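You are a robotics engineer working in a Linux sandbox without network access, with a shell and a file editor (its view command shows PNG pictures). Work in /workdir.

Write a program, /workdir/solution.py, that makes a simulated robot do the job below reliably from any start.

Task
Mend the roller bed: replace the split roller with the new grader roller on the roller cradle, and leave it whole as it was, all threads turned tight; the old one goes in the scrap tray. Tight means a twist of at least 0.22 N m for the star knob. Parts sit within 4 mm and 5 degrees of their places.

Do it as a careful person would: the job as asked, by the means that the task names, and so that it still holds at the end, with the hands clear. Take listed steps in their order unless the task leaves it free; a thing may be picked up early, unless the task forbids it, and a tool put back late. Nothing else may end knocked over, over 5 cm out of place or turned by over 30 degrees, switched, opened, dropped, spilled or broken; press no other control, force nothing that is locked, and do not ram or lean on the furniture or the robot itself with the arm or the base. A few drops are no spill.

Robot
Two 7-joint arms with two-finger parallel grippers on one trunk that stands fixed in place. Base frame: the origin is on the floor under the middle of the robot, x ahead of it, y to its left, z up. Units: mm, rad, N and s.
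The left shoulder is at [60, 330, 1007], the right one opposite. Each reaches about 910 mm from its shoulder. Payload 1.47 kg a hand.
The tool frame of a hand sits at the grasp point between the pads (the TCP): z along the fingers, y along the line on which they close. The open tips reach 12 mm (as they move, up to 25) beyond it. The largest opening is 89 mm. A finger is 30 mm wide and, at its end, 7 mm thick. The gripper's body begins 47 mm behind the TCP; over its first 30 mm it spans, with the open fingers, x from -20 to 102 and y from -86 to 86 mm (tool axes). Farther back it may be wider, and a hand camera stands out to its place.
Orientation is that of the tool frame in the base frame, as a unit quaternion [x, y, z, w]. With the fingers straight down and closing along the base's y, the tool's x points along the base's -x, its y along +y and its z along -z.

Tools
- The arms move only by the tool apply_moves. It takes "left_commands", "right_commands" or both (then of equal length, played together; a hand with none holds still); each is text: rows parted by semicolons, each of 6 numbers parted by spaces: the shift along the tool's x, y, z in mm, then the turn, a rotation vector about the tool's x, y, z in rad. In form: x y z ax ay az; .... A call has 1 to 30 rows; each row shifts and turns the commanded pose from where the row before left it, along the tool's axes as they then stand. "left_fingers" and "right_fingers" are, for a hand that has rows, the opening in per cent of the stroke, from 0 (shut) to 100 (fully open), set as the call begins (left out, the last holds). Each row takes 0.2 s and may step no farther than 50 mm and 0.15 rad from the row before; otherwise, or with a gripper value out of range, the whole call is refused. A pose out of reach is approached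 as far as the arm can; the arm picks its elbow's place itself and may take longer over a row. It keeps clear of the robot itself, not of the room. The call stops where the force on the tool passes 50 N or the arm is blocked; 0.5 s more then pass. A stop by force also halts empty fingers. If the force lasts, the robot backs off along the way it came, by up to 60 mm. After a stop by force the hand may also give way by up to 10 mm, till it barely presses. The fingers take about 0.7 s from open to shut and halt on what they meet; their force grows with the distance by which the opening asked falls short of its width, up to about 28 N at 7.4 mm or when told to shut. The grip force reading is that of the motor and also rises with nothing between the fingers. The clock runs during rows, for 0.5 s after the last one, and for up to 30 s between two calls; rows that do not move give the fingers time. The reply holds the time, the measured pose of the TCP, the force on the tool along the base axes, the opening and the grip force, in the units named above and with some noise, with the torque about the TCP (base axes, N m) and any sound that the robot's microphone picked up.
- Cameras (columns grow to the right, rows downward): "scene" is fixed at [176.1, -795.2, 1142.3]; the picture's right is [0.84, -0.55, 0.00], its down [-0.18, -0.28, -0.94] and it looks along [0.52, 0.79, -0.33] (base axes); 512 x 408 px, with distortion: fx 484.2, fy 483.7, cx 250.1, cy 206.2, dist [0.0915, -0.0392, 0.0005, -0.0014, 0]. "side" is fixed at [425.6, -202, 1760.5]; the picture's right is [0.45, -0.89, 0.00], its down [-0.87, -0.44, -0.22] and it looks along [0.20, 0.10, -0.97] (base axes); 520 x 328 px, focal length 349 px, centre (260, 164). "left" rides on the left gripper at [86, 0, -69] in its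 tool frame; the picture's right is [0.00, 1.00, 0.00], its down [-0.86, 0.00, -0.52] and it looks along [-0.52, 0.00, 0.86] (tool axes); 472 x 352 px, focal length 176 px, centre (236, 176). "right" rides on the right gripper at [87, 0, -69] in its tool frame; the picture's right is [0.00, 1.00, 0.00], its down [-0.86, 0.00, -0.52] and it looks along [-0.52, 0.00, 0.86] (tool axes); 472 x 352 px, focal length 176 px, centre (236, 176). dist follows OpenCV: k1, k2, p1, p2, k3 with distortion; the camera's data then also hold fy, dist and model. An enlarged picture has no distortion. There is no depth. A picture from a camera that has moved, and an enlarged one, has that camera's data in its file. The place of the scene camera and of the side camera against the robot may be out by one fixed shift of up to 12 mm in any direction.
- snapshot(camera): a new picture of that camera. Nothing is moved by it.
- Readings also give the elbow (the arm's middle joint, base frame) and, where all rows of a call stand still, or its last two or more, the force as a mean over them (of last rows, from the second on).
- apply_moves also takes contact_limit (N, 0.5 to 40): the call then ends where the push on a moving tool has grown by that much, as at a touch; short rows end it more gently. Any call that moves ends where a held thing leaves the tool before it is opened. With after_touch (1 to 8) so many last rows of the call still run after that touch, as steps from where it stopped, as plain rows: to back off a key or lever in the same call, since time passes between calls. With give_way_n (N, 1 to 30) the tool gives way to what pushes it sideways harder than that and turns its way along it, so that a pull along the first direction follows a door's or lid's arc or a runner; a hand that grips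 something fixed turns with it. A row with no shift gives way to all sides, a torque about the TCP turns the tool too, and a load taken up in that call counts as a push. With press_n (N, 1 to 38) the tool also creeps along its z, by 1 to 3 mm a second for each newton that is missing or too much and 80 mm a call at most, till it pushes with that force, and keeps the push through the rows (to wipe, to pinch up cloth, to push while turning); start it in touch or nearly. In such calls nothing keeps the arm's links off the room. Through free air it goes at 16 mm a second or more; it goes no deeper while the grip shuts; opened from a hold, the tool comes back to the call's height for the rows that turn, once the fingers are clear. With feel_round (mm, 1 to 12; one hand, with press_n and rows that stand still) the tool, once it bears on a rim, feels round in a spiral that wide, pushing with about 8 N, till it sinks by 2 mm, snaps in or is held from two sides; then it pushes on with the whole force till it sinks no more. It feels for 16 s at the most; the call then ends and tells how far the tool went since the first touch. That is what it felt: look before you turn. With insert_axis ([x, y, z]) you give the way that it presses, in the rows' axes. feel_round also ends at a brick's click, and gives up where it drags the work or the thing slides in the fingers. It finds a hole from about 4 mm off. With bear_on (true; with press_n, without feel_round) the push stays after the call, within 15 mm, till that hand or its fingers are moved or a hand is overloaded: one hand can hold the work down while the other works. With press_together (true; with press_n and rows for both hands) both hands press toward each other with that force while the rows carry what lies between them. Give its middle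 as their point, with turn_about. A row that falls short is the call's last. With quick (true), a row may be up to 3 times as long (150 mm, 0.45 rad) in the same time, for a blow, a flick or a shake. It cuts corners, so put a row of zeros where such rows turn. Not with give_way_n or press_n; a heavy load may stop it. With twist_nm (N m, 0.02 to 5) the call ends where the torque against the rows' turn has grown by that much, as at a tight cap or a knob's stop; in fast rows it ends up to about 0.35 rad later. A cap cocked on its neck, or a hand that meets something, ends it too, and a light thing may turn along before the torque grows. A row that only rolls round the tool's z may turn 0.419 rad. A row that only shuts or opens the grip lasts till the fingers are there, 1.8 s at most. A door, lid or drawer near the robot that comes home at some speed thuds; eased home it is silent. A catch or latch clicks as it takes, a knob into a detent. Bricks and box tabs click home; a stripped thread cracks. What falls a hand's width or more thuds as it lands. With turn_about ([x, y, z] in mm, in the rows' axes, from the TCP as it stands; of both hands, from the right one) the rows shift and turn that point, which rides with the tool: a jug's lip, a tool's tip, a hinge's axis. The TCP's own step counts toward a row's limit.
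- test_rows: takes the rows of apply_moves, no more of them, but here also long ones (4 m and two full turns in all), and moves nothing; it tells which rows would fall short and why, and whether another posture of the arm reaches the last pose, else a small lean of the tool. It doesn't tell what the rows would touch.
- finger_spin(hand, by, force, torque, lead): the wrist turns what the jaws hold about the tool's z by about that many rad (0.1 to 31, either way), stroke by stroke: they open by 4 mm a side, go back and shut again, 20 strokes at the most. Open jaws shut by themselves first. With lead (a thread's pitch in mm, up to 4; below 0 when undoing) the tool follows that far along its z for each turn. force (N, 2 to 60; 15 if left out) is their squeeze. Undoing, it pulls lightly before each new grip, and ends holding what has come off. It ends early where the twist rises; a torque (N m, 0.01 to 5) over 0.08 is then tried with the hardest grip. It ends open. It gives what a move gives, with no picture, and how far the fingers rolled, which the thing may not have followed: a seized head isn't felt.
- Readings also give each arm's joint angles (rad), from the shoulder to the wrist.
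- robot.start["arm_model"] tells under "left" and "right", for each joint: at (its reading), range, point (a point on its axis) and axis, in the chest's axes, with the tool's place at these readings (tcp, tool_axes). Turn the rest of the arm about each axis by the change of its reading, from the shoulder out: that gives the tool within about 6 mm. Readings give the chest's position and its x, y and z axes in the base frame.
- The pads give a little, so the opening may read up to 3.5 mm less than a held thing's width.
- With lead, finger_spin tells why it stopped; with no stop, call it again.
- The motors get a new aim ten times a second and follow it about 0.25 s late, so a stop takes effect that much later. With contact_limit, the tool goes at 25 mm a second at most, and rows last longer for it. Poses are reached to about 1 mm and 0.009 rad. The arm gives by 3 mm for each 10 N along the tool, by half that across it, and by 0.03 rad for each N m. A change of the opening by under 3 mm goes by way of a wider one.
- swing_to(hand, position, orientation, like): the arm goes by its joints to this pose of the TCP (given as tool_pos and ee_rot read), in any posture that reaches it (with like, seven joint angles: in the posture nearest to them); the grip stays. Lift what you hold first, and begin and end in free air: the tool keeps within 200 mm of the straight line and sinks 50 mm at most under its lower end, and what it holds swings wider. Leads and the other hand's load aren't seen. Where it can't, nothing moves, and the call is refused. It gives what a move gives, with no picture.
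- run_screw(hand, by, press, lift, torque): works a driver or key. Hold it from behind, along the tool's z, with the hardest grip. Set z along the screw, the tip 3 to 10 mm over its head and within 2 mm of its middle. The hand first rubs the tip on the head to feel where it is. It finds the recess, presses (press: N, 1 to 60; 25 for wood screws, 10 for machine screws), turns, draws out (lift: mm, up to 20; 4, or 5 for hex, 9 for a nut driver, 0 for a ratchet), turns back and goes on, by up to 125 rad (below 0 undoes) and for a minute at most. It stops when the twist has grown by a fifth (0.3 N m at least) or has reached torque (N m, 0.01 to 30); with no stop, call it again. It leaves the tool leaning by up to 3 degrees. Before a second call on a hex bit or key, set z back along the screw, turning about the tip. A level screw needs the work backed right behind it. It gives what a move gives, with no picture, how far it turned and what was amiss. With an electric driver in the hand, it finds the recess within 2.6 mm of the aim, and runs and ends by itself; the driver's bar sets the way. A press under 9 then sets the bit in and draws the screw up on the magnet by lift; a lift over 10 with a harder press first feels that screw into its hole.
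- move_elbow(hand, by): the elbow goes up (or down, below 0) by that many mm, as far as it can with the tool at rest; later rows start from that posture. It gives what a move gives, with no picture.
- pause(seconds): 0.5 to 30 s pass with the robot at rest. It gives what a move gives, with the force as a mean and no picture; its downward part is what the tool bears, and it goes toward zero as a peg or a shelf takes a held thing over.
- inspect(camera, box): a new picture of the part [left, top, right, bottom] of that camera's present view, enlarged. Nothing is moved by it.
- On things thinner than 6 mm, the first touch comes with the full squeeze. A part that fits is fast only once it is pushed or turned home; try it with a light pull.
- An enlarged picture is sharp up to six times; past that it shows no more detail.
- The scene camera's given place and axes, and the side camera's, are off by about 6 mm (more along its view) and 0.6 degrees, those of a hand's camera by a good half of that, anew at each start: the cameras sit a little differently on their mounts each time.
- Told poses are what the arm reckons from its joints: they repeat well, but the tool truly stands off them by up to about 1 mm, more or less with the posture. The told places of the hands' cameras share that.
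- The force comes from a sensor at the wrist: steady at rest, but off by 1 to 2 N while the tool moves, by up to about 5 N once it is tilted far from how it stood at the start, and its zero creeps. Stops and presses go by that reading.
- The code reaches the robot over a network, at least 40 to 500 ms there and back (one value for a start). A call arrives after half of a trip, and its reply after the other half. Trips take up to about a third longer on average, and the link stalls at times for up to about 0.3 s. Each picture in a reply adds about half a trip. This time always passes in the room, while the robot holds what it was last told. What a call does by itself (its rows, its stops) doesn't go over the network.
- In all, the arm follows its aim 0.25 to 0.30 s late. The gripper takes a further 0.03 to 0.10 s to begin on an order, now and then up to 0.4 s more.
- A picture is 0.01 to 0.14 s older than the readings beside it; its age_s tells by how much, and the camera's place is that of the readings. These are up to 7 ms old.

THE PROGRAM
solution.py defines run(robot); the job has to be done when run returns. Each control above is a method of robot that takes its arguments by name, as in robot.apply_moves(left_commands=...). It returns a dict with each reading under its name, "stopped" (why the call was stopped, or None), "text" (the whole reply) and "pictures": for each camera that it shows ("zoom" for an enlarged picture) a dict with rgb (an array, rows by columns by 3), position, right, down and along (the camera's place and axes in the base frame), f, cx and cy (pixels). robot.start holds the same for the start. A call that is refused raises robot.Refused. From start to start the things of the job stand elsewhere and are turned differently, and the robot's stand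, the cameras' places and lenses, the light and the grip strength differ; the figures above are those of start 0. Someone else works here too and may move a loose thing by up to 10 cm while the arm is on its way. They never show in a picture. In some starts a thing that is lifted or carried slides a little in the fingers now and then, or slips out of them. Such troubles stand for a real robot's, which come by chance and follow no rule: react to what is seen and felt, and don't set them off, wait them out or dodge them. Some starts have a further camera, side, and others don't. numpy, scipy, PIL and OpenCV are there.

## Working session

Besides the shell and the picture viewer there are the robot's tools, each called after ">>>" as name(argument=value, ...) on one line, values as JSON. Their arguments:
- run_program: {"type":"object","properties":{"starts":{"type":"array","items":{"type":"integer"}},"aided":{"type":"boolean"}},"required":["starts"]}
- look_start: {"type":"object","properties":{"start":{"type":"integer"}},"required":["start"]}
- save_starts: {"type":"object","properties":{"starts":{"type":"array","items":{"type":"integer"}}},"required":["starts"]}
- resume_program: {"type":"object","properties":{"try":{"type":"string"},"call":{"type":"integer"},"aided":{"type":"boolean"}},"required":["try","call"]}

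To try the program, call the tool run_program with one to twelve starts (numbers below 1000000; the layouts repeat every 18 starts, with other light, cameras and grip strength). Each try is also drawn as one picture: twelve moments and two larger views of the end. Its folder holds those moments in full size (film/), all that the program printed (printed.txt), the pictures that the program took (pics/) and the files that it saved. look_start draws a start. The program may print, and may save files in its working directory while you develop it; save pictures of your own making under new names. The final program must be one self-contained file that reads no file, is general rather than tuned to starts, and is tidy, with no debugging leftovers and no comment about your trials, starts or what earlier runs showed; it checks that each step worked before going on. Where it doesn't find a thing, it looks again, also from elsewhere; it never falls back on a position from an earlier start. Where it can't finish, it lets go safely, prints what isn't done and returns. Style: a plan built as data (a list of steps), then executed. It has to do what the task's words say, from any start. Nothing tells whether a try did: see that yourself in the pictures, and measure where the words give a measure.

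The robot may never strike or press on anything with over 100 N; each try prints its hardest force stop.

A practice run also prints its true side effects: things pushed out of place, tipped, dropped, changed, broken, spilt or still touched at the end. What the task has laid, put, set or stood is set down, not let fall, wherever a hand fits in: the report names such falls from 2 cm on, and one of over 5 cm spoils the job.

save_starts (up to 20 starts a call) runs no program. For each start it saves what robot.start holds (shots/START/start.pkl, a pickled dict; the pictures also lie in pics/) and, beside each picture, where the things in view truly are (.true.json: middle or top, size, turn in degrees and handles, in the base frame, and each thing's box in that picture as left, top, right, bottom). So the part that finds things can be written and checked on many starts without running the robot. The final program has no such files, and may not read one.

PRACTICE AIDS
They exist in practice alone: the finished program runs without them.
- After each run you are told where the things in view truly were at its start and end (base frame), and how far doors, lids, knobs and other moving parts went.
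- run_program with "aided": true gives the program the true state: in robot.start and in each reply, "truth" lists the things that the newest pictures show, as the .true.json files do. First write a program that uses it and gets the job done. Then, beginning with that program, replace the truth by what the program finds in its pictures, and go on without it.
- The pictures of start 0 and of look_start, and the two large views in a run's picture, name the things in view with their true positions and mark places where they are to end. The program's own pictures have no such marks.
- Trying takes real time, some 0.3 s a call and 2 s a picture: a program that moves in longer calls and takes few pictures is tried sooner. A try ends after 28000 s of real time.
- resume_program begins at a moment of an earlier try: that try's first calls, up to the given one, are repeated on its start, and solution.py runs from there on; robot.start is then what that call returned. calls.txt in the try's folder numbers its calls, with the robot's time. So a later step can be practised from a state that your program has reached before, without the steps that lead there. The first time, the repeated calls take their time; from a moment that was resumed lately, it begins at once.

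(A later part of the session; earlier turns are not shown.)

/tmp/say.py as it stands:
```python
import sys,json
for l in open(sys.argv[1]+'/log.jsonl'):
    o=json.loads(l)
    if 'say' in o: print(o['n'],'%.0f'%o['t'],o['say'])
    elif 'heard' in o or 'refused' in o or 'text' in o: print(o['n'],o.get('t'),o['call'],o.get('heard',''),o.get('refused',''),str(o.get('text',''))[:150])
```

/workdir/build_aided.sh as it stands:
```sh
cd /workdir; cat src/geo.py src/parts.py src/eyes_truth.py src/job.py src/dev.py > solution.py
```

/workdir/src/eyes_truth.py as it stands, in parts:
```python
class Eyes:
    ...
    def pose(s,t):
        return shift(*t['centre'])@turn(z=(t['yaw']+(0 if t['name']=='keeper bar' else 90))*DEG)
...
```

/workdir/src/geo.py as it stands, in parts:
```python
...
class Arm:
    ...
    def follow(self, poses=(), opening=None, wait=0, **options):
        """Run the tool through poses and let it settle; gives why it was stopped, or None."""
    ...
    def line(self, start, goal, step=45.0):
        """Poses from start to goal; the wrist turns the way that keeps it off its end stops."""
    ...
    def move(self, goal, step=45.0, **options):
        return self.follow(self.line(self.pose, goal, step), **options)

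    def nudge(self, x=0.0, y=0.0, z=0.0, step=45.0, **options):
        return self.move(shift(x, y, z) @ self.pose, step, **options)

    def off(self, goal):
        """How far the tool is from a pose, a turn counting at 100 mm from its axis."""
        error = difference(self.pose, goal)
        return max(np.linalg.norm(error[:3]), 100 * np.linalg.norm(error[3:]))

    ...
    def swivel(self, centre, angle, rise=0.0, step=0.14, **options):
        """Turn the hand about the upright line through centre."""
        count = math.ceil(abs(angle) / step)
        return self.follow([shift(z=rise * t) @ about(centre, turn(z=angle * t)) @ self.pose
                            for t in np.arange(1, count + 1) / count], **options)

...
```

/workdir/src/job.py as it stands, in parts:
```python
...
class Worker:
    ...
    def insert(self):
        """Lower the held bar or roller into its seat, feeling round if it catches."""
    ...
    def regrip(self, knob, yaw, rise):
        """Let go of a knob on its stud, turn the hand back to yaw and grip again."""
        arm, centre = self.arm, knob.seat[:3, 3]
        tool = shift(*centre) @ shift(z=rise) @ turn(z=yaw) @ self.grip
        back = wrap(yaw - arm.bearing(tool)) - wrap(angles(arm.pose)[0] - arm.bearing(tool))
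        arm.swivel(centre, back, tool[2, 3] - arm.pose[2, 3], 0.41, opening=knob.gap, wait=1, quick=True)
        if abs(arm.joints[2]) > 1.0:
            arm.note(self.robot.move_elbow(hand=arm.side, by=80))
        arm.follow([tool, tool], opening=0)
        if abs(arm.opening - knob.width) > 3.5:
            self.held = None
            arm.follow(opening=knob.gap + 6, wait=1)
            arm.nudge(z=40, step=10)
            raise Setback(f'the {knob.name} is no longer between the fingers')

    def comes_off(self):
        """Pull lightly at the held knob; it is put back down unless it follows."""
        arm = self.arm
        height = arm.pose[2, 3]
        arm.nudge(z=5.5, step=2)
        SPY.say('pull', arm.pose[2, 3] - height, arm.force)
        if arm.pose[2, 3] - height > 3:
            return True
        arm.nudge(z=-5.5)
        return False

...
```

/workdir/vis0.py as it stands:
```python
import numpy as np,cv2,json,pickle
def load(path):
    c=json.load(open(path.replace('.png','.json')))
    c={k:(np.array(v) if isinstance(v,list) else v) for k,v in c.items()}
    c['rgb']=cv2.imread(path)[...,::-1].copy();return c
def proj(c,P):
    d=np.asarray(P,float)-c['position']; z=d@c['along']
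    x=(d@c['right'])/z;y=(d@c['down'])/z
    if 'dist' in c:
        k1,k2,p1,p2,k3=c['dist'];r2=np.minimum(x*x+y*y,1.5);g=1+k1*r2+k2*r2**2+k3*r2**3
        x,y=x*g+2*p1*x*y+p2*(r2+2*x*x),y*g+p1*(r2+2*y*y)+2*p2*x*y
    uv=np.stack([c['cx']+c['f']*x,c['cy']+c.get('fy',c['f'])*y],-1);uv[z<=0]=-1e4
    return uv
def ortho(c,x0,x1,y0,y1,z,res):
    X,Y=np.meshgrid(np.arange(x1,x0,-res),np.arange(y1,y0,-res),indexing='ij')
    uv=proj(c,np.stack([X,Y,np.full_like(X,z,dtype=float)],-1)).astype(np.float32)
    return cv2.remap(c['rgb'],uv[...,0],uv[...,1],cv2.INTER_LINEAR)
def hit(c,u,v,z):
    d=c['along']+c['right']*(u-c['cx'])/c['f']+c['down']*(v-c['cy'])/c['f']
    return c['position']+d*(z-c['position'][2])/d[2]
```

```bash
cd /workdir; for s in 7 14; do echo == $s; python3 /tmp/say.py runs/013_start$s | grep -v -E " stroke | look " | cut -c1-170; done
```

```text
== 7
0 0 STEP find the bed, the new roller and the scrap tray
21 39 STEP unscrew the near star knob
47 127 pull 0.1 [0.1, 3.0, -7.1]
52 140 pull 6.2 [-0.2, 0.3, -0.4]
57 148 in hand near knob [-0.72, 1.19, -0.0] tilt 0 [759.0, 784.0] 
62 157 STEP unscrew the far star knob
114 276 pull -0.1 [10.1, -1.9, -4.1]
119 285 pull 0.1 [14.0, -2.1, -5.9]
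124 295 pull 4.6 [0.3, 0.5, -0.5]
129 301 in hand far knob [-3.91, 2.0, -1.4] tilt 1 [758.0, 784.0] SLID
132 303 in hand far knob [0.07, 2.03, 0.36] tilt 1 [760.0, 785.0] SLID
139 314 STEP lift off the near keeper bar
150 335 in hand near bar [-2.62, 1.75, -0.78] tilt 1 [774.0, 795.0] SLID
154 345 STEP lift off the far keeper bar
164 365 in hand far bar [-2.24, 2.07, -1.37] tilt 0 [774.0, 796.0] SLID
169 375 STEP put the split roller in the scrap tray
183 403 in hand split roller [-0.16, 0.31, -0.12] tilt 7 [766.0, 822.0] 
189 414 STEP put the new roller in the bed
202 439 in hand new roller [-1.09, 1.91, -0.8] tilt 10 [782.0, 840.0] SLID
210 451 insert new roller 0 0 0 left 0.3 [0.5, 1.5, -1.1]
214 455 STEP put the far keeper bar back
225 474 in hand far bar [2.4, 0.08, 1.54] tilt 5 [823.0, 847.0] SLID
231 485 insert far bar 0 0 0 left 0.54 [1.6, 0.2, -1.6]
235 489 STEP put the near keeper bar back
248 513 in hand near bar [1.92, 0.52, 2.32] tilt 0 [824.0, 845.0] SLID
250 514 in hand near bar [0.79, -0.18, 0.23] tilt 0 [825.0, 845.0] 
256 525 insert near bar 0 0 0 left -0.6 [0.8, 0.5, 0.0]
260 529 STEP screw the far star knob on tight
273 548 in hand far knob [-1.56, 0.81, -2.7] tilt 1 [838.0, 863.0] SLID
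277 551 in hand far knob [0.01, 1.09, 0.15] tilt 0 [837.0, 862.0] 
279 556 on stud 0.31 [0.6, 1.2, 0.4]
281 561 pull 0.0 [-9.3, 6.6, -1.8]
342 709 tight True [0.23, 0.19, -0.11]
347 714 STEP screw the near star knob on tight
359 734 in hand near knob [0.4, -0.96, -1.2] tilt 0 [838.0, 863.0] 
364 742 on stud 0.4 [2.2, 0.6, -3.2]
367 753 pull 0.1 [7.8, 0.4, -8.6]
399 856 tight True [0.15, -0.01, -0.41]
== 14
0 0 STEP find the bed, the new roller and the scrap tray
20 36 STEP unscrew the near star knob
47 127 pull 0.1 [2.0, -2.5, -7.9]
52 141 pull 4.7 [-1.0, -0.1, 0.1]
57 149 in hand near knob [0.86, 0.0, -0.97] tilt 3 [759.0, 786.0] 
61 155 STEP unscrew the far star knob
113 264 pull 0.0 [4.1, -2.8, -4.7]
118 273 pull 0.1 [6.2, -3.6, -10.2]
123 282 pull 1.0 [-0.9, 0.7, -1.4]
128 291 pull 5.7 [-0.6, 0.4, -1.7]
133 297 in hand far knob [0.83, 0.13, -3.31] tilt 5 [761.0, 789.0] SLID
133 297 SETBACK this grip cannot take the far knob there
138 301 in hand far knob [-0.19, -0.23, 0.93] tilt 5 [758.0, 786.0] 
155 321 in hand far knob [0.29, -0.36, -1.1] tilt 1 [761.0, 787.0] 
159 328 STEP lift off the near keeper bar
173 354 in hand near bar [0.7, 0.9, -0.8] tilt 0 [775.0, 796.0] 
179 364 STEP lift off the far keeper bar
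192 386 in hand far bar [-0.74, 0.66, 1.37] tilt 0 [774.0, 795.0] 
199 397 STEP put the split roller in the scrap tray
214 419 in hand split roller [-0.77, 0.79, -0.6] tilt 1 [768.0, 820.0] 
221 429 STEP put the new roller in the bed
237 454 in hand new roller [-0.11, -0.39, -1.52] tilt 12 [782.0, 841.0] 
240 459 insert new roller 0 0 0 left 0.6 [-0.7, 1.0, 2.4]
244 464 STEP put the far keeper bar back
256 482 in hand far bar [-0.08, -0.51, 0.44] tilt 0 [824.0, 846.0] 
260 490 insert far bar 0 0 0 left 0.81 [1.4, -0.3, 1.4]
264 494 STEP put the near keeper bar back
278 517 in hand near bar [0.64, 0.39, 0.6] tilt 0 [825.0, 845.0] 
285 528 insert near bar 0 0 0 left 0.3 [-0.3, -0.3, 2.6]
289 532 STEP screw the far star knob on tight
304 555 in hand far knob [1.08, 0.38, 0.87] tilt 1 [837.0, 862.0] 
307 560 on stud -1.07 [0.9, -0.1, -1.2]
309 565 pull 0.0 [5.0, -0.9, -5.7]
370 703 tight True [-0.28, -0.36, -0.59]
375 707 STEP screw the near star knob on tight
386 723 in hand near knob [0.15, 0.29, -0.73] tilt 1 [838.0, 863.0] 
388 727 on stud -1.45 [-1.2, 0.0, 0.4]
391 737 pull 0.1 [-2.9, -1.3, -5.2]
423 835 tight True [-0.19, 0.08, -0.34]
```

```bash
cd /workdir; cat > /tmp/calls.py <<'E'
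import sys,json,numpy as np
from scipy.spatial.transform import Rotation as R
a,b=int(sys.argv[2]),int(sys.argv[3])
for l in open(sys.argv[1]+'/log.jsonl'):
    o=json.loads(l)
    if not a<=o['n']<=b: continue
    if 'say' in o: print('   #',o['say'][:200]);continue
    if 'tool_pos' not in o: print(o['n'],o['call'],o.get('refused',''));continue
    y,r,p=R.from_matrix(R.from_quat(o['ee_rot']).as_matrix()@np.diag([1,-1,-1])).as_euler('ZXY',degrees=True)
    ar={k.split('_')[-1]:(round(v,1) if isinstance(v,float) else v) for k,v in o['args'].items() if k not in('position','orientation','like','hand','camera','box')}
    print(o['n'],'%.0f'%o['t'],o['side'][0],o['call'][:5],str(ar).replace("'",'').replace('commands: ','')[1:-1],o['tool_pos'],'%.0f/%.0f/%.0f'%(y,-p,r),'F',o['force'],'op',o['opening'],'q',np.round(o['joint angles'][:4],1).tolist(),o.get('stopped','')[:70],o.get('heard',''),str(o.get('text',''))[:90])
E
python3 /tmp/calls.py runs/013_start14 116 133; python3 - <<'E'
import json,numpy as np
for s in (7,14):
    L=[json.loads(l) for l in open(f'/workdir/runs/013_start{s}/log.jsonl')]
    for sd in('left','right'):
        Q=np.array([o['joint angles'] for o in L if o.get('side')==sd and 'joint angles' in o]);print(s,sd,Q.min(0),Q.max(0))
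    print([(o['n'],o['call']) for o in L if o.get('call') in('swing_to','move_elbow')])
E
```

```text
116 270 l apply fingers: 0.0, 3 [747.2, 7.7, 845.7] -86/30/0 F [5.2, -1.7, 0.7] op 35.1 q [0.1, 1.1, 0.4, 0.9]   
117 272 l apply quick: True, 8 [741.6, -4.5, 846.2] 35/29/0 F [0.4, -0.3, -1.2] op 35.1 q [0.9, 1.2, -0.7, 0.8]   
118 273 l apply 4 [741.6, -4.4, 846.3] 34/29/0 F [6.2, -3.6, -10.2] op 35.1 q [0.9, 1.2, -0.7, 0.8]   
   # pull 0.1 [6.2, -3.6, -10.2]
119 274 l apply 2 [741.6, -4.5, 846.2] 34/29/0 F [2.1, -1.7, -4.0] op 35.1 q [0.9, 1.2, -0.7, 0.8]   
120 277 l apply quick: True, fingers: 51.8, 8 [747.0, 7.9, 853.5] -86/29/1 F [1.4, -0.4, 0.5] op 46.1 q [0.1, 1.1, 0.4, 0.9]   
121 278 l apply fingers: 0.0, 3 [747.1, 8.1, 853.5] -86/30/0 F [-4.3, 2.5, 5.9] op 36.0 q [0.1, 1.1, 0.4, 0.8]   
122 281 l apply quick: True, 8 [741.6, -5.1, 853.7] 34/30/1 F [-3.4, 2.2, 3.2] op 36.0 q [0.9, 1.2, -0.7, 0.8]   
123 282 l apply 4 [741.5, -5.1, 854.7] 34/30/1 F [-0.9, 0.7, -1.4] op 36.0 q [0.9, 1.2, -0.7, 0.8]   
   # pull 1.0 [-0.9, 0.7, -1.4]
124 283 l apply 2 [741.9, -4.9, 853.5] 35/30/0 F [-2.9, 2.1, 3.2] op 36.0 q [0.9, 1.2, -0.7, 0.8]   
125 286 l apply quick: True, fingers: 51.8, 8 [746.9, 7.7, 845.1] -86/30/-0 F [2.2, 0.0, 0.6] op 46.4 q [0.1, 1.1, 0.4, 0.8]   
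126 287 l apply fingers: 0.0, 3 [747.3, 7.5, 850.1] -85/30/0 F [1.8, -0.3, 0.5] op 35.7 q [0.1, 1.1, 0.4, 0.9]   
127 289 l apply quick: True, 8 [742.2, -3.7, 850.3] 35/30/1 F [-0.8, 0.7, -1.4] op 35.7 q [0.8, 1.2, -0.7, 0.8]   
128 291 l apply 4 [741.8, -4.3, 856.0] 35/30/1 F [-0.6, 0.4, -1.7] op 35.7 q [0.8, 1.2, -0.7, 0.8]   
   # pull 5.7 [-0.6, 0.4, -1.7]
129 293 l apply limit: 16, 6 [741.8, -4.4, 876.2] 35/30/1 F [-0.7, 0.7, -1.4] op 35.7 q [0.8, 1.2, -0.7, 0.7]   
130 295 l apply 10 [766.7, 204.0, 848.7] -0/30/-0 F [0.5, 0.3, -0.9] op 35.7 q [0.4, 0.7, -0.3, 1.6]   
131 297 l apply 4 [766.0, 204.1, 791.6] -0/30/0 F [0.4, 0.2, -1.2] op 35.7 q [0.4, 0.8, -0.3, 1.6]   
132 snapshot 
   # look far knob [773.93, 204.14, 771.72]
133 inspect 
   # in hand far knob [0.83, 0.13, -3.31] tilt 5 [761.0, 789.0] SLID
   # SETBACK this grip cannot take the far knob there
7 left [-0.63  -0.396 -0.906  0.553 -0.267  0.36  -2.525] [0.895 1.306 0.977 2.361 0.726 1.454 2.405]
7 right [-0.304 -0.393 -0.342  0.517 -0.6    0.119 -0.536] [0.813 1.157 0.894 2.356 0.045 1.772 2.1  ]
[(1, 'swing_to'), (3, 'swing_to'), (5, 'swing_to'), (14, 'swing_to'), (23, 'swing_to'), (171, 'swing_to'), (191, 'swing_to'), (262, 'swing_to'), (407, 'swing_to'), (411, 'swing_to')]
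14 left [-0.239 -0.396 -0.745  0.569 -0.552  0.138 -2.58 ] [0.955 1.382 1.079 2.361 0.616 1.684 2.55 ]
14 right [-0.457 -0.396 -0.803  0.529 -0.518 -0.363 -1.424] [0.895 1.23  1.004 2.36  0.709 1.7   1.969]
[(1, 'swing_to'), (3, 'swing_to'), (5, 'swing_to'), (13, 'swing_to'), (22, 'swing_to'), (161, 'swing_to'), (223, 'swing_to'), (266, 'swing_to'), (291, 'swing_to'), (431, 'swing_to'), (435, 'swing_to')]
```

```bash
cd /workdir; python3 - <<'E'
s=open('src/job.py').read()
s=s.replace("arm.swivel(centre, back, tool[2, 3] - arm.pose[2, 3], 0.41, opening=knob.gap, wait=1, quick=True)","arm.swivel(centre, back, step=0.41, opening=knob.gap, wait=1, quick=True)")
s=s.replace("        arm.follow([tool, tool], opening=0)\n","        if arm.off(tool) > 1:\n            arm.move(tool)\n        arm.follow(opening=0)\n")
s=s.replace("arm.nudge(z=5.5, step=2)","arm.nudge(z=7, step=2)").replace("arm.nudge(z=-5.5)","arm.nudge(z=-7)")
open('src/job.py','w').write(s)
E
sh build_aided.sh
```

```text
(no output)
```

>>> run_program(starts=[19,20,21,22,24,26,27,28,30,31,33,35], aided=true)

```text
start 19: the program ran to its end; ended at 747 s after 374 calls; force stops 0; side effects: none; picture: runs/014_start19/film.png
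truly, at the start (base frame, mm): grader roller middle [670.0, 140.0, 785.0], turned -90.0 degrees; grader roller middle [670.0, 80.0, 785.0], turned -90.0 degrees; grader roller middle [752.0, 255.0, 785.0], turned -78.0 degrees; grader roller middle [670.0, -40.0, 785.0], turned -90.0 degrees; keeper bar middle [592.0, 50.0, 800.0], turned -90.0 degrees; keeper bar middle [748.0, 50.0, 800.0], turned -90.0 degrees; star knob middle [592.0, 50.0, 822.0], turned -90.0 degrees; star knob middle [748.0, 50.0, 822.0], turned -90.0 degrees; split roller middle [670.0, 20.0, 785.0], turned -90.0 degrees; scrap tray top [670.0, -290.0, 744.0], turned -90.0 degrees
truly, at the end (base frame, mm): grader roller middle [670.0, 140.0, 785.0], turned -90.0 degrees; grader roller middle [670.0, 81.0, 785.0], turned -90.0 degrees; grader roller middle [671.0, 21.0, 785.0], turned -90.0 degrees; grader roller middle [670.0, -40.0, 785.0], turned -90.0 degrees; keeper bar middle [592.0, 49.0, 800.0], turned -90.0 degrees; keeper bar middle [748.0, 50.0, 800.0], turned -90.0 degrees; star knob middle [590.0, 304.0, 752.0], turned 11.0 degrees; star knob middle [620.0, 232.0, 752.0], turned -94.0 degrees; split roller middle [671.0, -284.0, 769.0], turned -90.0 degrees; scrap tray top [670.0, -290.0, 744.0], turned -90.0 degrees; scrap tray middle [670.0, -290.0, 760.0], turned -90.0 degrees; roller cradle middle [743.0, 295.0, 765.0], turned -78.0 degrees
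the fingers landed on something beside the far knob; trying again
the fingers landed on something beside the far knob; trying again
the fingers landed on something beside the far knob; trying again
the fingers landed on something beside the far knob; trying again
the fingers landed on something beside the far knob; trying again
the fingers landed on something beside the far knob; trying again
the fingers landed on something beside the far knob; trying again
the fingers landed on something beside the far knob; trying again
Stopped: the far knob could not be brought to its place. Not done: screw the far star knob on tight; screw the near star knob on tight; look over the finished bed

start 20: the program ran to its end; ended at 972 s after 449 calls; force stops 0; side effects: none; picture: runs/014_start20/film.png
truly, at the start (base frame, mm): grader roller middle [670.0, 140.0, 785.0], turned -90.0 degrees; grader roller middle [670.0, 80.0, 785.0], turned -90.0 degrees; grader roller middle [705.0, 255.0, 785.0], turned -88.0 degrees; grader roller middle [670.0, -40.0, 785.0], turned -90.0 degrees; keeper bar middle [592.0, 50.0, 800.0], turned -90.0 degrees; keeper bar middle [748.0, 50.0, 800.0], turned -90.0 degrees; star knob middle [592.0, 50.0, 822.0], turned -90.0 degrees; star knob middle [748.0, 50.0, 822.0], turned -90.0 degrees; split roller middle [670.0, 20.0, 785.0], turned -90.0 degrees; scrap tray top [670.0, -290.0, 744.0], turned -90.0 degrees; scrap tray middle [670.0, -290.0, 760.0], turned -90.0 degrees; roller cradle middle [703.0, 296.0, 765.0], turned -88.0 degrees
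truly, at the end (base frame, mm): grader roller middle [670.0, 140.0, 785.0], turned -90.0 degrees; grader roller middle [671.0, 80.0, 785.0], turned -90.0 degrees; grader roller middle [670.0, 20.0, 785.0], turned -90.0 degrees; grader roller middle [670.0, -40.0, 785.0], turned -90.0 degrees; keeper bar middle [592.0, 51.0, 800.0], turned -90.0 degrees; keeper bar middle [749.0, 49.0, 800.0], turned -90.0 degrees; star knob middle [592.0, 50.0, 822.0], turned 152.0 degrees; star knob middle [748.0, 50.0, 822.0], turned -68.0 degrees; split roller middle [670.0, -284.0, 769.0], turned -90.0 degrees; scrap tray top [670.0, -290.0, 744.0], turned -90.0 degrees; scrap tray middle [670.0, -290.0, 760.0], turned -90.0 degrees; roller cradle middle [703.0, 295.0, 765.0], turned -88.0 degrees
The roller bed is mended.

start 21: the program ran to its end; ended at 1031 s after 448 calls; force stops 0; side effects: none; picture: runs/014_start21/film.png
truly, at the start (base frame, mm): grader roller middle [670.0, 140.0, 785.0], turned -90.0 degrees; grader roller middle [670.0, 80.0, 785.0], turned -90.0 degrees; grader roller middle [764.0, 297.0, 785.0], turned -109.0 degrees; grader roller middle [670.0, -40.0, 785.0], turned -90.0 degrees; keeper bar middle [592.0, 50.0, 800.0], turned -90.0 degrees; keeper bar middle [748.0, 50.0, 800.0], turned -90.0 degrees; star knob middle [592.0, 50.0, 822.0], turned -90.0 degrees; star knob middle [748.0, 50.0, 822.0], turned -90.0 degrees; split roller middle [670.0, 20.0, 785.0], turned -90.0 degrees; scrap tray top [670.0, -290.0, 744.0], turned -90.0 degrees; scrap tray middle [670.0, -290.0, 760.0], turned -90.0 degrees
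truly, at the end (base frame, mm): grader roller middle [670.0, 140.0, 785.0], turned -90.0 degrees; grader roller middle [670.0, 79.0, 785.0], turned -90.0 degrees; grader roller middle [671.0, 20.0, 785.0], turned -90.0 degrees; grader roller middle [670.0, -40.0, 785.0], turned -90.0 degrees; keeper bar middle [592.0, 50.0, 800.0], turned -90.0 degrees; keeper bar middle [748.0, 50.0, 800.0], turned -90.0 degrees; star knob middle [592.0, 50.0, 822.0], turned 172.0 degrees; star knob middle [748.0, 50.0, 822.0], turned -27.0 degrees; split roller middle [671.0, -296.0, 769.0], turned -91.0 degrees; scrap tray top [670.0, -290.0, 744.0], turned -90.0 degrees; scrap tray middle [670.0, -290.0, 760.0], turned -90.0 degrees; roller cradle middle [777.0, 335.0, 765.0], turned -109.0 degrees
The roller bed is mended.

start 22: the program ran to its end; ended at 967 s after 434 calls; force stops 0; side effects: none; picture: runs/014_start22/film.png
truly, at the start (base frame, mm): grader roller middle [670.0, 140.0, 785.0], turned -90.0 degrees; grader roller middle [670.0, 80.0, 785.0], turned -90.0 degrees; grader roller middle [702.0, 321.0, 785.0], turned -117.0 degrees; grader roller middle [670.0, -40.0, 785.0], turned -90.0 degrees; keeper bar middle [592.0, 50.0, 800.0], turned -90.0 degrees; keeper bar middle [748.0, 50.0, 800.0], turned -90.0 degrees; star knob middle [592.0, 50.0, 822.0], turned -90.0 degrees; star knob middle [748.0, 50.0, 822.0], turned -90.0 degrees; split roller middle [670.0, 20.0, 785.0], turned -90.0 degrees; scrap tray top [670.0, -290.0, 744.0], turned -90.0 degrees; roller cradle middle [720.0, 358.0, 765.0], turned -117.0 degrees
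truly, at the end (base frame, mm): grader roller middle [670.0, 140.0, 785.0], turned -90.0 degrees; grader roller middle [670.0, 81.0, 785.0], turned -90.0 degrees; grader roller middle [671.0, 20.0, 785.0], turned -90.0 degrees; grader roller middle [670.0, -40.0, 785.0], turned -90.0 degrees; keeper bar middle [592.0, 51.0, 800.0], turned -90.0 degrees; keeper bar middle [748.0, 51.0, 800.0], turned -90.0 degrees; star knob middle [592.0, 50.0, 822.0], turned 173.0 degrees; star knob middle [748.0, 50.0, 822.0], turned -29.0 degrees; split roller middle [670.0, -284.0, 769.0], turned -90.0 degrees; scrap tray top [670.0, -290.0, 744.0], turned -90.0 degrees; roller cradle middle [720.0, 357.0, 765.0], turned -117.0 degrees; scrap tray middle [670.0, -290.0, 760.0], turned -90.0 degrees
The roller bed is mended.

start 24: the program ran to its end; ended at 908 s after 456 calls; force stops 0; side effects: none; picture: runs/014_start24/film.png
truly, at the start (base frame, mm): grader roller middle [670.0, 140.0, 785.0], turned -90.0 degrees; grader roller middle [670.0, 80.0, 785.0], turned -90.0 degrees; grader roller middle [772.0, 315.0, 785.0], turned -115.0 degrees; grader roller middle [670.0, -40.0, 785.0], turned -90.0 degrees; keeper bar middle [592.0, 50.0, 800.0], turned -90.0 degrees; keeper bar middle [748.0, 50.0, 800.0], turned -90.0 degrees; star knob middle [592.0, 50.0, 822.0], turned -90.0 degrees; star knob middle [748.0, 50.0, 822.0], turned -90.0 degrees; split roller middle [670.0, 20.0, 785.0], turned -90.0 degrees; scrap tray top [670.0, -290.0, 744.0], turned -90.0 degrees; scrap tray middle [670.0, -290.0, 760.0], turned -90.0 degrees
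truly, at the end (base frame, mm): grader roller middle [670.0, 140.0, 785.0], turned -90.0 degrees; grader roller middle [670.0, 81.0, 785.0], turned -90.0 degrees; grader roller middle [670.0, 20.0, 785.0], turned -90.0 degrees; grader roller middle [670.0, -40.0, 785.0], turned -90.0 degrees; keeper bar middle [592.0, 50.0, 800.0], turned -90.0 degrees; keeper bar middle [748.0, 50.0, 800.0], turned -90.0 degrees; star knob middle [592.0, 50.0, 822.0], turned 172.0 degrees; star knob middle [748.0, 50.0, 822.0], turned -9.0 degrees; split roller middle [670.0, -284.0, 769.0], turned -90.0 degrees; scrap tray top [670.0, -290.0, 744.0], turned -90.0 degrees; scrap tray middle [670.0, -290.0, 760.0], turned -90.0 degrees; roller cradle middle [789.0, 352.0, 765.0], turned -115.0 degrees
The roller bed is mended.

start 26: the program ran to its end; ended at 885 s after 436 calls; force stops 0; side effects: none; picture: runs/014_start26/film.png
truly, at the start (base frame, mm): grader roller middle [670.0, 190.0, 785.0], turned -90.0 degrees; grader roller middle [670.0, 130.0, 785.0], turned -90.0 degrees; grader roller middle [720.0, 308.0, 785.0], turned -97.0 degrees; grader roller middle [670.0, 10.0, 785.0], turned -90.0 degrees; keeper bar middle [592.0, 100.0, 800.0], turned -90.0 degrees; keeper bar middle [748.0, 100.0, 800.0], turned -90.0 degrees; star knob middle [592.0, 100.0, 822.0], turned -90.0 degrees; star knob middle [748.0, 100.0, 822.0], turned -90.0 degrees; split roller middle [670.0, 70.0, 785.0], turned -90.0 degrees; scrap tray top [670.0, -240.0, 744.0], turned -90.0 degrees; scrap tray middle [670.0, -240.0, 760.0], turned -90.0 degrees
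truly, at the end (base frame, mm): grader roller middle [670.0, 190.0, 785.0], turned -90.0 degrees; grader roller middle [671.0, 129.0, 785.0], turned -90.0 degrees; grader roller middle [670.0, 69.0, 785.0], turned -90.0 degrees; grader roller middle [670.0, 10.0, 785.0], turned -90.0 degrees; keeper bar middle [593.0, 101.0, 800.0], turned -90.0 degrees; keeper bar middle [749.0, 100.0, 800.0], turned -90.0 degrees; star knob middle [592.0, 100.0, 822.0], turned 177.0 degrees; star knob middle [748.0, 100.0, 822.0], turned 26.0 degrees; split roller middle [670.0, -245.0, 769.0], turned -90.0 degrees; scrap tray top [670.0, -240.0, 744.0], turned -90.0 degrees; roller cradle middle [725.0, 348.0, 765.0], turned -97.0 degrees; scrap tray middle [670.0, -240.0, 760.0], turned -90.0 degrees
The roller bed is mended.

start 27: the program ran to its end; ended at 997 s after 458 calls; force stops 0; side effects: none; picture: runs/014_start27/film.png
truly, at the start (base frame, mm): grader roller middle [670.0, 140.0, 785.0], turned -90.0 degrees; grader roller middle [670.0, 80.0, 785.0], turned -90.0 degrees; grader roller middle [654.0, 314.0, 785.0], turned -105.0 degrees; grader roller middle [670.0, -40.0, 785.0], turned -90.0 degrees; keeper bar middle [592.0, 50.0, 800.0], turned -90.0 degrees; keeper bar middle [748.0, 50.0, 800.0], turned -90.0 degrees; star knob middle [592.0, 50.0, 822.0], turned -90.0 degrees; star knob middle [748.0, 50.0, 822.0], turned -90.0 degrees; split roller middle [670.0, 20.0, 785.0], turned -90.0 degrees; scrap tray top [670.0, -290.0, 744.0], turned -90.0 degrees; roller cradle middle [664.0, 353.0, 765.0], turned -105.0 degrees; scrap tray middle [670.0, -290.0, 760.0], turned -90.0 degrees
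truly, at the end (base frame, mm): grader roller middle [670.0, 140.0, 785.0], turned -90.0 degrees; grader roller middle [671.0, 80.0, 785.0], turned -90.0 degrees; grader roller middle [671.0, 20.0, 785.0], turned -90.0 degrees; grader roller middle [670.0, -40.0, 785.0], turned -90.0 degrees; keeper bar middle [592.0, 50.0, 800.0], turned -90.0 degrees; keeper bar middle [749.0, 51.0, 800.0], turned -90.0 degrees; star knob middle [592.0, 50.0, 822.0], turned 57.0 degrees; star knob middle [748.0, 50.0, 822.0], turned -8.0 degrees; split roller middle [670.0, -284.0, 769.0], turned -90.0 degrees; scrap tray top [670.0, -290.0, 744.0], turned -90.0 degrees; roller cradle middle [664.0, 353.0, 765.0], turned -105.0 degrees; scrap tray middle [670.0, -290.0, 760.0], turned -90.0 degrees
The roller bed is mended.

start 28: the program ran to its end; ended at 944 s after 434 calls; force stops 0; side effects: none; picture: runs/014_start28/film.png
truly, at the start (base frame, mm): grader roller middle [670.0, 240.0, 785.0], turned -90.0 degrees; grader roller middle [670.0, 180.0, 785.0], turned -90.0 degrees; grader roller middle [730.0, 442.0, 785.0], turned -127.0 degrees; grader roller middle [670.0, 60.0, 785.0], turned -90.0 degrees; keeper bar middle [592.0, 150.0, 800.0], turned -90.0 degrees; keeper bar middle [748.0, 150.0, 800.0], turned -90.0 degrees; star knob middle [592.0, 150.0, 822.0], turned -90.0 degrees; star knob middle [748.0, 150.0, 822.0], turned -90.0 degrees; split roller middle [670.0, 120.0, 785.0], turned -90.0 degrees; scrap tray top [670.0, -190.0, 744.0], turned -90.0 degrees; scrap tray middle [670.0, -190.0, 760.0], turned -90.0 degrees
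truly, at the end (base frame, mm): grader roller middle [670.0, 240.0, 785.0], turned -90.0 degrees; grader roller middle [671.0, 180.0, 785.0], turned -90.0 degrees; grader roller middle [670.0, 120.0, 785.0], turned -90.0 degrees; grader roller middle [670.0, 60.0, 785.0], turned -90.0 degrees; keeper bar middle [593.0, 150.0, 800.0], turned 90.0 degrees; keeper bar middle [748.0, 151.0, 800.0], turned -90.0 degrees; star knob middle [592.0, 150.0, 822.0], turned 162.0 degrees; star knob middle [748.0, 150.0, 822.0], turned -63.0 degrees; split roller middle [670.0, -199.0, 769.0], turned -90.0 degrees; scrap tray top [670.0, -190.0, 744.0], turned -90.0 degrees; roller cradle middle [754.0, 474.0, 765.0], turned -127.0 degrees
the near bar slipped out of the fingers; trying again
The roller bed is mended.

start 30: the program ran to its end; ended at 834 s after 440 calls; force stops 0; side effects: none; picture: runs/014_start30/film.png
truly, at the start (base frame, mm): grader roller middle [670.0, 140.0, 785.0], turned -90.0 degrees; grader roller middle [670.0, 80.0, 785.0], turned -90.0 degrees; grader roller middle [733.0, 279.0, 785.0], turned -72.0 degrees; grader roller middle [670.0, -40.0, 785.0], turned -90.0 degrees; keeper bar middle [592.0, 50.0, 800.0], turned -90.0 degrees; keeper bar middle [748.0, 50.0, 800.0], turned -90.0 degrees; star knob middle [592.0, 50.0, 822.0], turned -90.0 degrees; star knob middle [748.0, 50.0, 822.0], turned -90.0 degrees; split roller middle [670.0, 20.0, 785.0], turned -90.0 degrees; scrap tray top [670.0, -290.0, 744.0], turned -90.0 degrees; scrap tray middle [670.0, -290.0, 760.0], turned -90.0 degrees
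truly, at the end (base frame, mm): grader roller middle [670.0, 140.0, 785.0], turned -90.0 degrees; grader roller middle [671.0, 80.0, 785.0], turned -90.0 degrees; grader roller middle [671.0, 19.0, 785.0], turned -90.0 degrees; grader roller middle [670.0, -40.0, 785.0], turned -90.0 degrees; keeper bar middle [592.0, 49.0, 800.0], turned -90.0 degrees; keeper bar middle [748.0, 50.0, 800.0], turned -90.0 degrees; star knob middle [592.0, 50.0, 822.0], turned 172.0 degrees; star knob middle [748.0, 50.0, 822.0], turned -9.0 degrees; split roller middle [671.0, -285.0, 769.0], turned -90.0 degrees; scrap tray top [670.0, -290.0, 744.0], turned -90.0 degrees; scrap tray middle [670.0, -290.0, 760.0], turned -90.0 degrees; roller cradle middle [720.0, 317.0, 765.0], turned -72.0 degrees
The roller bed is mended.

start 31: the program ran to its end; ended at 1015 s after 430 calls; force stops 0; side effects: none; picture: runs/014_start31/film.png
truly, at the start (base frame, mm): grader roller middle [670.0, 190.0, 785.0], turned -90.0 degrees; grader roller middle [670.0, 130.0, 785.0], turned -90.0 degrees; grader roller middle [776.0, 376.0, 785.0], turned -72.0 degrees; grader roller middle [670.0, 10.0, 785.0], turned -90.0 degrees; keeper bar middle [592.0, 100.0, 800.0], turned -90.0 degrees; keeper bar middle [748.0, 100.0, 800.0], turned -90.0 degrees; star knob middle [592.0, 100.0, 822.0], turned -90.0 degrees; star knob middle [748.0, 100.0, 822.0], turned -90.0 degrees; split roller middle [670.0, 70.0, 785.0], turned -90.0 degrees; scrap tray top [670.0, -240.0, 744.0], turned -90.0 degrees; scrap tray middle [670.0, -240.0, 760.0], turned -90.0 degrees
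truly, at the end (base frame, mm): grader roller middle [670.0, 190.0, 785.0], turned -90.0 degrees; grader roller middle [670.0, 130.0, 785.0], turned -90.0 degrees; grader roller middle [670.0, 70.0, 785.0], turned -90.0 degrees; grader roller middle [670.0, 10.0, 785.0], turned -90.0 degrees; keeper bar middle [592.0, 101.0, 800.0], turned -90.0 degrees; keeper bar middle [748.0, 100.0, 800.0], turned -90.0 degrees; star knob middle [592.0, 100.0, 822.0], turned 177.0 degrees; star knob middle [748.0, 100.0, 822.0], turned 26.0 degrees; split roller middle [670.0, -240.0, 769.0], turned -90.0 degrees; scrap tray top [670.0, -240.0, 744.0], turned -90.0 degrees; roller cradle middle [764.0, 414.0, 765.0], turned -72.0 degrees; scrap tray middle [670.0, -240.0, 760.0], turned -90.0 degrees
The roller bed is mended.

start 33: the program ran to its end; ended at 1017 s after 457 calls; force stops 0; side effects: none; picture: runs/014_start33/film.png
truly, at the start (base frame, mm): grader roller middle [670.0, 90.0, 785.0], turned -90.0 degrees; grader roller middle [670.0, 30.0, 785.0], turned -90.0 degrees; grader roller middle [672.0, 274.0, 785.0], turned -53.0 degrees; grader roller middle [670.0, -90.0, 785.0], turned -90.0 degrees; keeper bar middle [592.0, 0.0, 800.0], turned -90.0 degrees; keeper bar middle [748.0, 0.0, 800.0], turned -90.0 degrees; star knob middle [592.0, 0.0, 822.0], turned -90.0 degrees; star knob middle [748.0, 0.0, 822.0], turned -90.0 degrees; split roller middle [670.0, -30.0, 785.0], turned -90.0 degrees; scrap tray top [670.0, -340.0, 744.0], turned -90.0 degrees
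truly, at the end (base frame, mm): grader roller middle [670.0, 90.0, 785.0], turned -90.0 degrees; grader roller middle [671.0, 31.0, 785.0], turned -90.0 degrees; grader roller middle [671.0, -30.0, 785.0], turned -90.0 degrees; grader roller middle [670.0, -90.0, 785.0], turned -90.0 degrees; keeper bar middle [592.0, 0.0, 800.0], turned -90.0 degrees; keeper bar middle [747.0, 0.0, 800.0], turned 90.0 degrees; star knob middle [592.0, 0.0, 822.0], turned 169.0 degrees; star knob middle [748.0, 0.0, 822.0], turned -95.0 degrees; split roller middle [670.0, -345.0, 769.0], turned -90.0 degrees; scrap tray top [670.0, -340.0, 744.0], turned -90.0 degrees; scrap tray middle [670.0, -340.0, 760.0], turned -90.0 degrees; roller cradle middle [648.0, 307.0, 765.0], turned -53.0 degrees
The roller bed is mended.

start 35: the program ran to its end; ended at 886 s after 448 calls; force stops 0; side effects: none; picture: runs/014_start35/film.png
truly, at the start (base frame, mm): grader roller middle [670.0, 140.0, 785.0], turned -90.0 degrees; grader roller middle [670.0, 80.0, 785.0], turned -90.0 degrees; grader roller middle [632.0, 334.0, 785.0], turned -115.0 degrees; grader roller middle [670.0, -40.0, 785.0], turned -90.0 degrees; keeper bar middle [592.0, 50.0, 800.0], turned -90.0 degrees; keeper bar middle [748.0, 50.0, 800.0], turned -90.0 degrees; star knob middle [592.0, 50.0, 822.0], turned -90.0 degrees; star knob middle [748.0, 50.0, 822.0], turned -90.0 degrees; split roller middle [670.0, 20.0, 785.0], turned -90.0 degrees; scrap tray top [670.0, -290.0, 744.0], turned -90.0 degrees; roller cradle middle [649.0, 371.0, 765.0], turned -115.0 degrees
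truly, at the end (base frame, mm): grader roller middle [670.0, 140.0, 785.0], turned -90.0 degrees; grader roller middle [670.0, 79.0, 785.0], turned -90.0 degrees; grader roller middle [670.0, 20.0, 785.0], turned -90.0 degrees; grader roller middle [670.0, -40.0, 785.0], turned -90.0 degrees; keeper bar middle [592.0, 50.0, 800.0], turned -90.0 degrees; keeper bar middle [748.0, 49.0, 800.0], turned -90.0 degrees; star knob middle [592.0, 50.0, 822.0], turned 173.0 degrees; star knob middle [748.0, 50.0, 822.0], turned -9.0 degrees; split roller middle [670.0, -285.0, 769.0], turned -90.0 degrees; scrap tray top [670.0, -290.0, 744.0], turned -90.0 degrees; roller cradle middle [649.0, 371.0, 765.0], turned -115.0 degrees; scrap tray middle [670.0, -290.0, 760.0], turned -90.0 degrees
The roller bed is mended.
```

```bash
cd /workdir; for s in 19 20 21 22 24 26 27 28 30 31 33 35; do echo == $s; python3 /tmp/say.py runs/014_start$s | grep -E "SETBACK|MOVED|not found|thud|crack|tilt ([4-9]|[1-9][0-9]) .*|SLID" | grep -v -E "roller \[[^]]*\] tilt [0-9]+ \[[^]]*\] $" | cut -c1-200; done
```

```text
== 19
63 165 in hand near knob [-0.14, -1.24, 0.3] tilt 8 [757.0, 787.0] 
183 420 in hand far bar [2.43, -0.51, -1.08] tilt 1 [776.0, 798.0] SLID
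283 608 SETBACK the fingers landed on something beside the far knob
294 625 SETBACK the fingers landed on something beside the far knob
308 645 SETBACK the fingers landed on something beside the far knob
319 662 SETBACK the fingers landed on something beside the far knob
333 683 SETBACK the fingers landed on something beside the far knob
344 700 SETBACK the fingers landed on something beside the far knob
358 721 SETBACK the fingers landed on something beside the far knob
369 738 SETBACK the fingers landed on something beside the far knob
== 20
== 21
== 22
== 24
65 158 in hand near knob [-0.9, -0.5, 4.7] tilt 6 [753.0, 783.0] SLID
68 160 in hand near knob [-0.19, -0.51, -0.1] tilt 6 [758.0, 788.0] 
156 327 in hand far knob [-1.59, -0.05, 2.79] tilt 0 [757.0, 782.0] SLID
236 473 in hand new roller [0.05, -0.5, 2.89] tilt 12 [778.0, 839.0] SLID
== 26
== 27
== 28
151 352 in hand near bar [-0.95, -0.46, 1.82] tilt 1 [771.0, 794.0] SLID
227 496 in hand far bar [-0.42, 0.63, 4.2] tilt 0 [820.0, 841.0] SLID
247 531 SETBACK the near bar slipped out of the fingers
253 542 MOVED near bar 91.66 {'name': 'keeper bar', 'centre': [658.0, -72.0, 750.0], 'size': [250.0, 16.0, 20.0], 'yaw': -1.0, 'tilt': 0, 'foot_top_z': [740.0, 760.0]}
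287 603 in hand far knob [-0.62, -0.22, 3.3] tilt 0 [833.0, 858.0] SLID
== 30
== 31
216 518 in hand new roller [-1.43, -0.1, 1.46] tilt 11 [775.0, 841.0] SLID
== 33
62 167 in hand near knob [-0.24, 0.31, -0.5] tilt 4 [759.0, 787.0] 
246 549 in hand far bar [0.19, 1.0, 1.75] tilt 0 [823.0, 845.0] SLID
== 35
297 564 in hand far knob [2.44, -0.61, 0.02] tilt 0 [837.0, 863.0] SLID
```

```bash
cd /workdir; python3 /tmp/calls.py runs/014_start19 274 284 | cut -c1-210; echo; python3 /tmp/calls.py runs/014_start28 238 253 | cut -c1-210; echo; python3 /tmp/say.py runs/014_start24 | grep "in hand"; python3 /tmp/say.py runs/014_start28 | grep "in hand"
```

```text
274 snapshot 
   # look near bar [592.0, 50.0, 800.0]
   # STEP screw the far star knob on tight
275 593 r apply 3 [592.5, 50.0, 939.8] 90/0/-0 F [-0.6, -0.5, 0.6] op 25.5 q [0.4, 0.7, 0.4, 1.1]   
276 595 r swing  [518.3, -561.6, 1010.5] -26/-0/0 F [-0.5, -0.4, 0.4] op 25.5 q [-0.2, 0.1, -0.2, 1.8]   
277 599 l apply fingers: 54.1, 11 [611.5, 234.3, 843.6] -20/25/0 F [-0.7, -0.1, 1.0] op 47.5 q [-0.0, 0.3, 0.2, 2.3]   
278 600 l apply fingers: 54.1, 2 [612.7, 232.4, 842.1] -20/25/-0 F [-0.5, 0.3, 0.6] op 47.5 q [-0.0, 0.3, 0.2, 2.3]   
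279 snapshot 
   # look far knob [619.22, 230.48, 752.42]
280 inspect 
281 603 l apply 4 [613.0, 232.6, 801.1] -4/25/-0 F [0.0, 0.1, 0.6] op 47.5 q [0.4, 0.4, -0.2, 2.3]   
282 606 l apply limit: 6, 13 [614.5, 232.8, 776.5] -4/25/-1 F [-0.1, 0.3, 0.7] op 47.5 q [0.3, 0.5, -0.1, 2.3] stopped in row 13 (left hand): the force on the tool changed by as muc  
283 608 l apply 2 [614.7, 233.2, 816.5] -4/25/-0 F [0.0, 0.1, 0.4] op 47.5 q [0.4, 0.4, -0.2, 2.3]   
   # SETBACK the fingers landed on something beside the far knob
284 610 l apply 6 [615.1, 232.6, 940.1] -4/25/-0 F [-0.1, 0.2, 0.7] op 47.5 q [0.4, 0.1, -0.2, 2.2]   

238 snapshot 
   # look far bar [748.0, 150.0, 800.0]
   # STEP put the near keeper bar back
239 517 l apply fingers: 29.3, 14 [658.0, -77.8, 842.8] -0/30/0 F [-0.2, 0.2, -0.1] op 25.5 q [0.9, 0.8, -0.4, 1.5]   
240 snapshot 
   # look near bar [657.65, -78.71, 749.7]
241 519 l apply 4 [658.4, -78.6, 800.8] -0/30/-0 F [-0.6, -0.4, 0.3] op 25.5 q [0.9, 0.9, -0.4, 1.5]   
242 520 l apply 2 [659.2, -77.8, 801.5] 0/30/0 F [-0.3, -0.3, -0.1] op 25.5 q [0.9, 0.9, -0.4, 1.5]   
243 521 l apply 2 [658.3, -78.5, 800.7] -0/30/-0 F [-0.2, 0.1, 0.0] op 25.5 q [0.9, 0.9, -0.4, 1.5]   
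244 525 l apply limit: 6, 13 [658.0, -78.2, 772.6] -0/30/-0 F [-0.4, -0.1, 0.3] op 25.5 q [0.9, 0.9, -0.4, 1.5]   
245 526 l apply fingers: 0.0, 2 [658.0, -78.2, 772.8] -0/30/-0 F [-0.5, 0.2, 0.3] op 16.0 q [0.9, 0.9, -0.4, 1.5]   
246 529 l apply limit: 16, 10 [658.0, -77.8, 808.1] -0/30/-0 F [-0.2, -0.2, -1.8] op 16.0 q [0.9, 0.8, -0.4, 1.5]   
247 531 l apply 4 [658.1, -78.2, 864.6] -0/30/-0 F [-0.3, -0.1, 0.1] op 0.0 q [0.9, 0.8, -0.3, 1.5]   
   # SETBACK the near bar slipped out of the fingers
248 532 l apply 4 [658.1, -77.9, 863.5] -0/30/-0 F [-0.4, 0.2, 0.7] op 0.0 q [0.9, 0.8, -0.3, 1.5] stopped in row 1 (left hand): the held thing left the tool; the comman  
249 pause 
250 536 l apply 4 [658.4, -78.4, 941.3] -0/30/-0 F [-0.3, -0.4, 0.0] op 0.0 q [0.9, 0.7, -0.3, 1.4]   
251 539 l swing  [520.4, 559.2, 1010.1] 26/0/0 F [-0.5, -0.2, 0.1] op 0.0 q [-0.2, 0.1, -0.3, 1.8]   
252 542 r apply fingers: 100.0, 14 [587.4, -77.5, 969.2] -0/30/-0 F [0.1, 0.1, 0.2] op 88.8 q [0.2, 0.1, 0.3, 2.1]   
253 snapshot 
   # MOVED near bar 91.66 {'name': 'keeper bar', 'centre': [658.0, -72.0, 750.0], 'size': [250.0, 16.0, 20.0], 'yaw': -1.0, 'tilt': 0, 'foot_top_z': [740.0, 760.0]}

65 158 in hand near knob [-0.9, -0.5, 4.7] tilt 6 [753.0, 783.0] SLID
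68 160 in hand near knob [-0.19, -0.51, -0.1] tilt 6 [758.0, 788.0] 
156 327 in hand far knob [-1.59, -0.05, 2.79] tilt 0 [757.0, 782.0] SLID
159 329 in hand far knob [-0.26, 0.2, -0.01] tilt 0 [761.0, 786.0] 
179 365 in hand near bar [0.1, -0.5, -0.8] tilt 0 [775.0, 796.0] 
196 399 in hand far bar [-0.25, -0.17, 0.6] tilt 0 [775.0, 796.0] 
218 439 in hand split roller [-0.61, -0.78, 0.4] tilt 0 [768.0, 818.0] 
236 473 in hand new roller [0.05, -0.5, 2.89] tilt 12 [778.0, 839.0] SLID
255 502 in hand far bar [1.12, 0.07, 0.7] tilt 0 [825.0, 845.0] 
277 542 in hand near bar [1.33, 0.2, 0.0] tilt 0 [825.0, 846.0] 
301 578 in hand far knob [1.28, -0.67, 1.17] tilt 0 [837.0, 862.0] 
397 767 in hand near knob [1.21, 0.78, -0.3] tilt 0 [838.0, 864.0] 
62 159 in hand near knob [-0.89, 0.02, -0.8] tilt 0 [762.0, 787.0] 
134 319 in hand far knob [-0.88, -0.9, 0.12] tilt 1 [759.0, 785.0] 
151 352 in hand near bar [-0.95, -0.46, 1.82] tilt 1 [771.0, 794.0] SLID
168 386 in hand far bar [0.51, -1.25, -0.5] tilt 0 [775.0, 795.0] 
188 427 in hand split roller [0.07, -0.15, -0.31] tilt 1 [769.0, 820.0] 
208 463 in hand new roller [-0.13, -1.02, 0.1] tilt 11 [780.0, 840.0] 
227 496 in hand far bar [-0.42, 0.63, 4.2] tilt 0 [820.0, 841.0] SLID
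229 497 in hand far bar [-0.65, 0.57, -0.19] tilt 0 [824.0, 845.0] 
266 565 in hand near bar [-0.5, 0.94, -0.35] tilt 0 [825.0, 846.0] 
287 603 in hand far knob [-0.62, -0.22, 3.3] tilt 0 [833.0, 858.0] SLID
290 605 in hand far knob [-0.25, -0.09, 0.14] tilt 0 [837.0, 862.0] 
376 794 in hand near knob [-0.36, 0.53, -0.0] tilt 1 [838.0, 864.0] 
```

```bash
cd /workdir; cat > data.py <<'E'
import json,glob,os,numpy as np,cv2
from scipy.spatial.transform import Rotation as Rot
def shots(run):
    """snapshots of a run with tool pose, opening, truth and the note that followed"""
    L=[json.loads(l) for l in open(run+'/log.jsonl')];out=[];step=''
    for i,o in enumerate(L):
        if o.get('say','').startswith('STEP'): step=o['say'][5:]
        if o.get('call') in('snapshot','inspect') and 'refused' not in o:
            f=glob.glob(f"{run}/pics/{o['n']:03d}_*.png")
            if not f: continue
            T=np.eye(4);T[:3,3]=o['tool_pos'];T[:3,:3]=Rot.from_quat(o['ee_rot']).as_matrix()
            says=[]
            for x in L[i+1:i+5]:
                if 'say' in x: says.append(x['say'])
                elif x.get('call')!='inspect': break
            out.append(dict(file=f[0],tool=T,opening=o['opening'],truth=o.get('truth',[]),side=o['side'],n=o['n'],step=step,says=says,zoom=o['call']=='inspect',ff=o['finger_force']))
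    return out
def picture(s):
    c=json.load(open(s['file'][:-4]+'.json'));c={k:(np.array(v) if isinstance(v,list) else v) for k,v in c.items()}
    c['rgb']=cv2.imread(s['file'])[...,::-1].copy();return c
E
cat > /tmp/f.py <<'E'
import sys;sys.path.insert(0,'/workdir')
from data import *
from vis0 import proj
S=[s for s in shots('runs/014_start30') if not s['zoom']]
print([(s['n'],s['opening']) for s in S])
ims=[]
for want in (25.5,47.5,88.8):
    s=min([s for s in S if s['ff']<5][::-1],key=lambda s:abs(s['opening']-want));c=picture(s)
    Z,Y=np.meshgrid(np.arange(-70,35,0.25),np.arange(-20,100,0.25),indexing='ij')
    P=np.stack([np.full_like(Y,15),Y,Z],-1)@s['tool'][:3,:3].T+s['tool'][:3,3]
    uv=proj(c,P).astype(np.float32);im=cv2.remap(c['rgb'],uv[...,0],uv[...,1],cv2.INTER_CUBIC)
    im=(255*(im/255)**0.55).astype(np.uint8)[...,::-1].copy()
    for y in range(-20,100,10): cv2.line(im,((y+20)*4,0),((y+20)*4,420),(0,255,255) if y else (0,0,255),1) if y%20==0 else None
    for z in range(-60,35,20): cv2.line(im,(0,(z+70)*4),(480,(z+70)*4),(0,255,255) if z else (0,0,255),1)
    cv2.putText(im,str(s['opening']),(400,410),0,0.7,(255,0,0),2);ims.append(im)
cv2.imwrite('view/a3.png',np.hstack(ims))
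E
python3 /tmp/f.py
```

```text
Traceback (most recent call last):
  File "/tmp/f.py", line 4, in <module>
    S=[s for s in shots('runs/014_start30') if not s['zoom']]
                  ~~~~~^^^^^^^^^^^^^^^^^^^^
  File "/workdir/data.py", line 11, in shots
    T=np.eye(4);T[:3,3]=o['tool_pos'];T[:3,:3]=Rot.from_quat(o['ee_rot']).as_matrix()
                        ~^^^^^^^^^^^^
KeyError: 'tool_pos'
```

View /workdir/view/a3.png

```text
The path /workdir/view/a3.png does not exist. Please provide a valid path.
```

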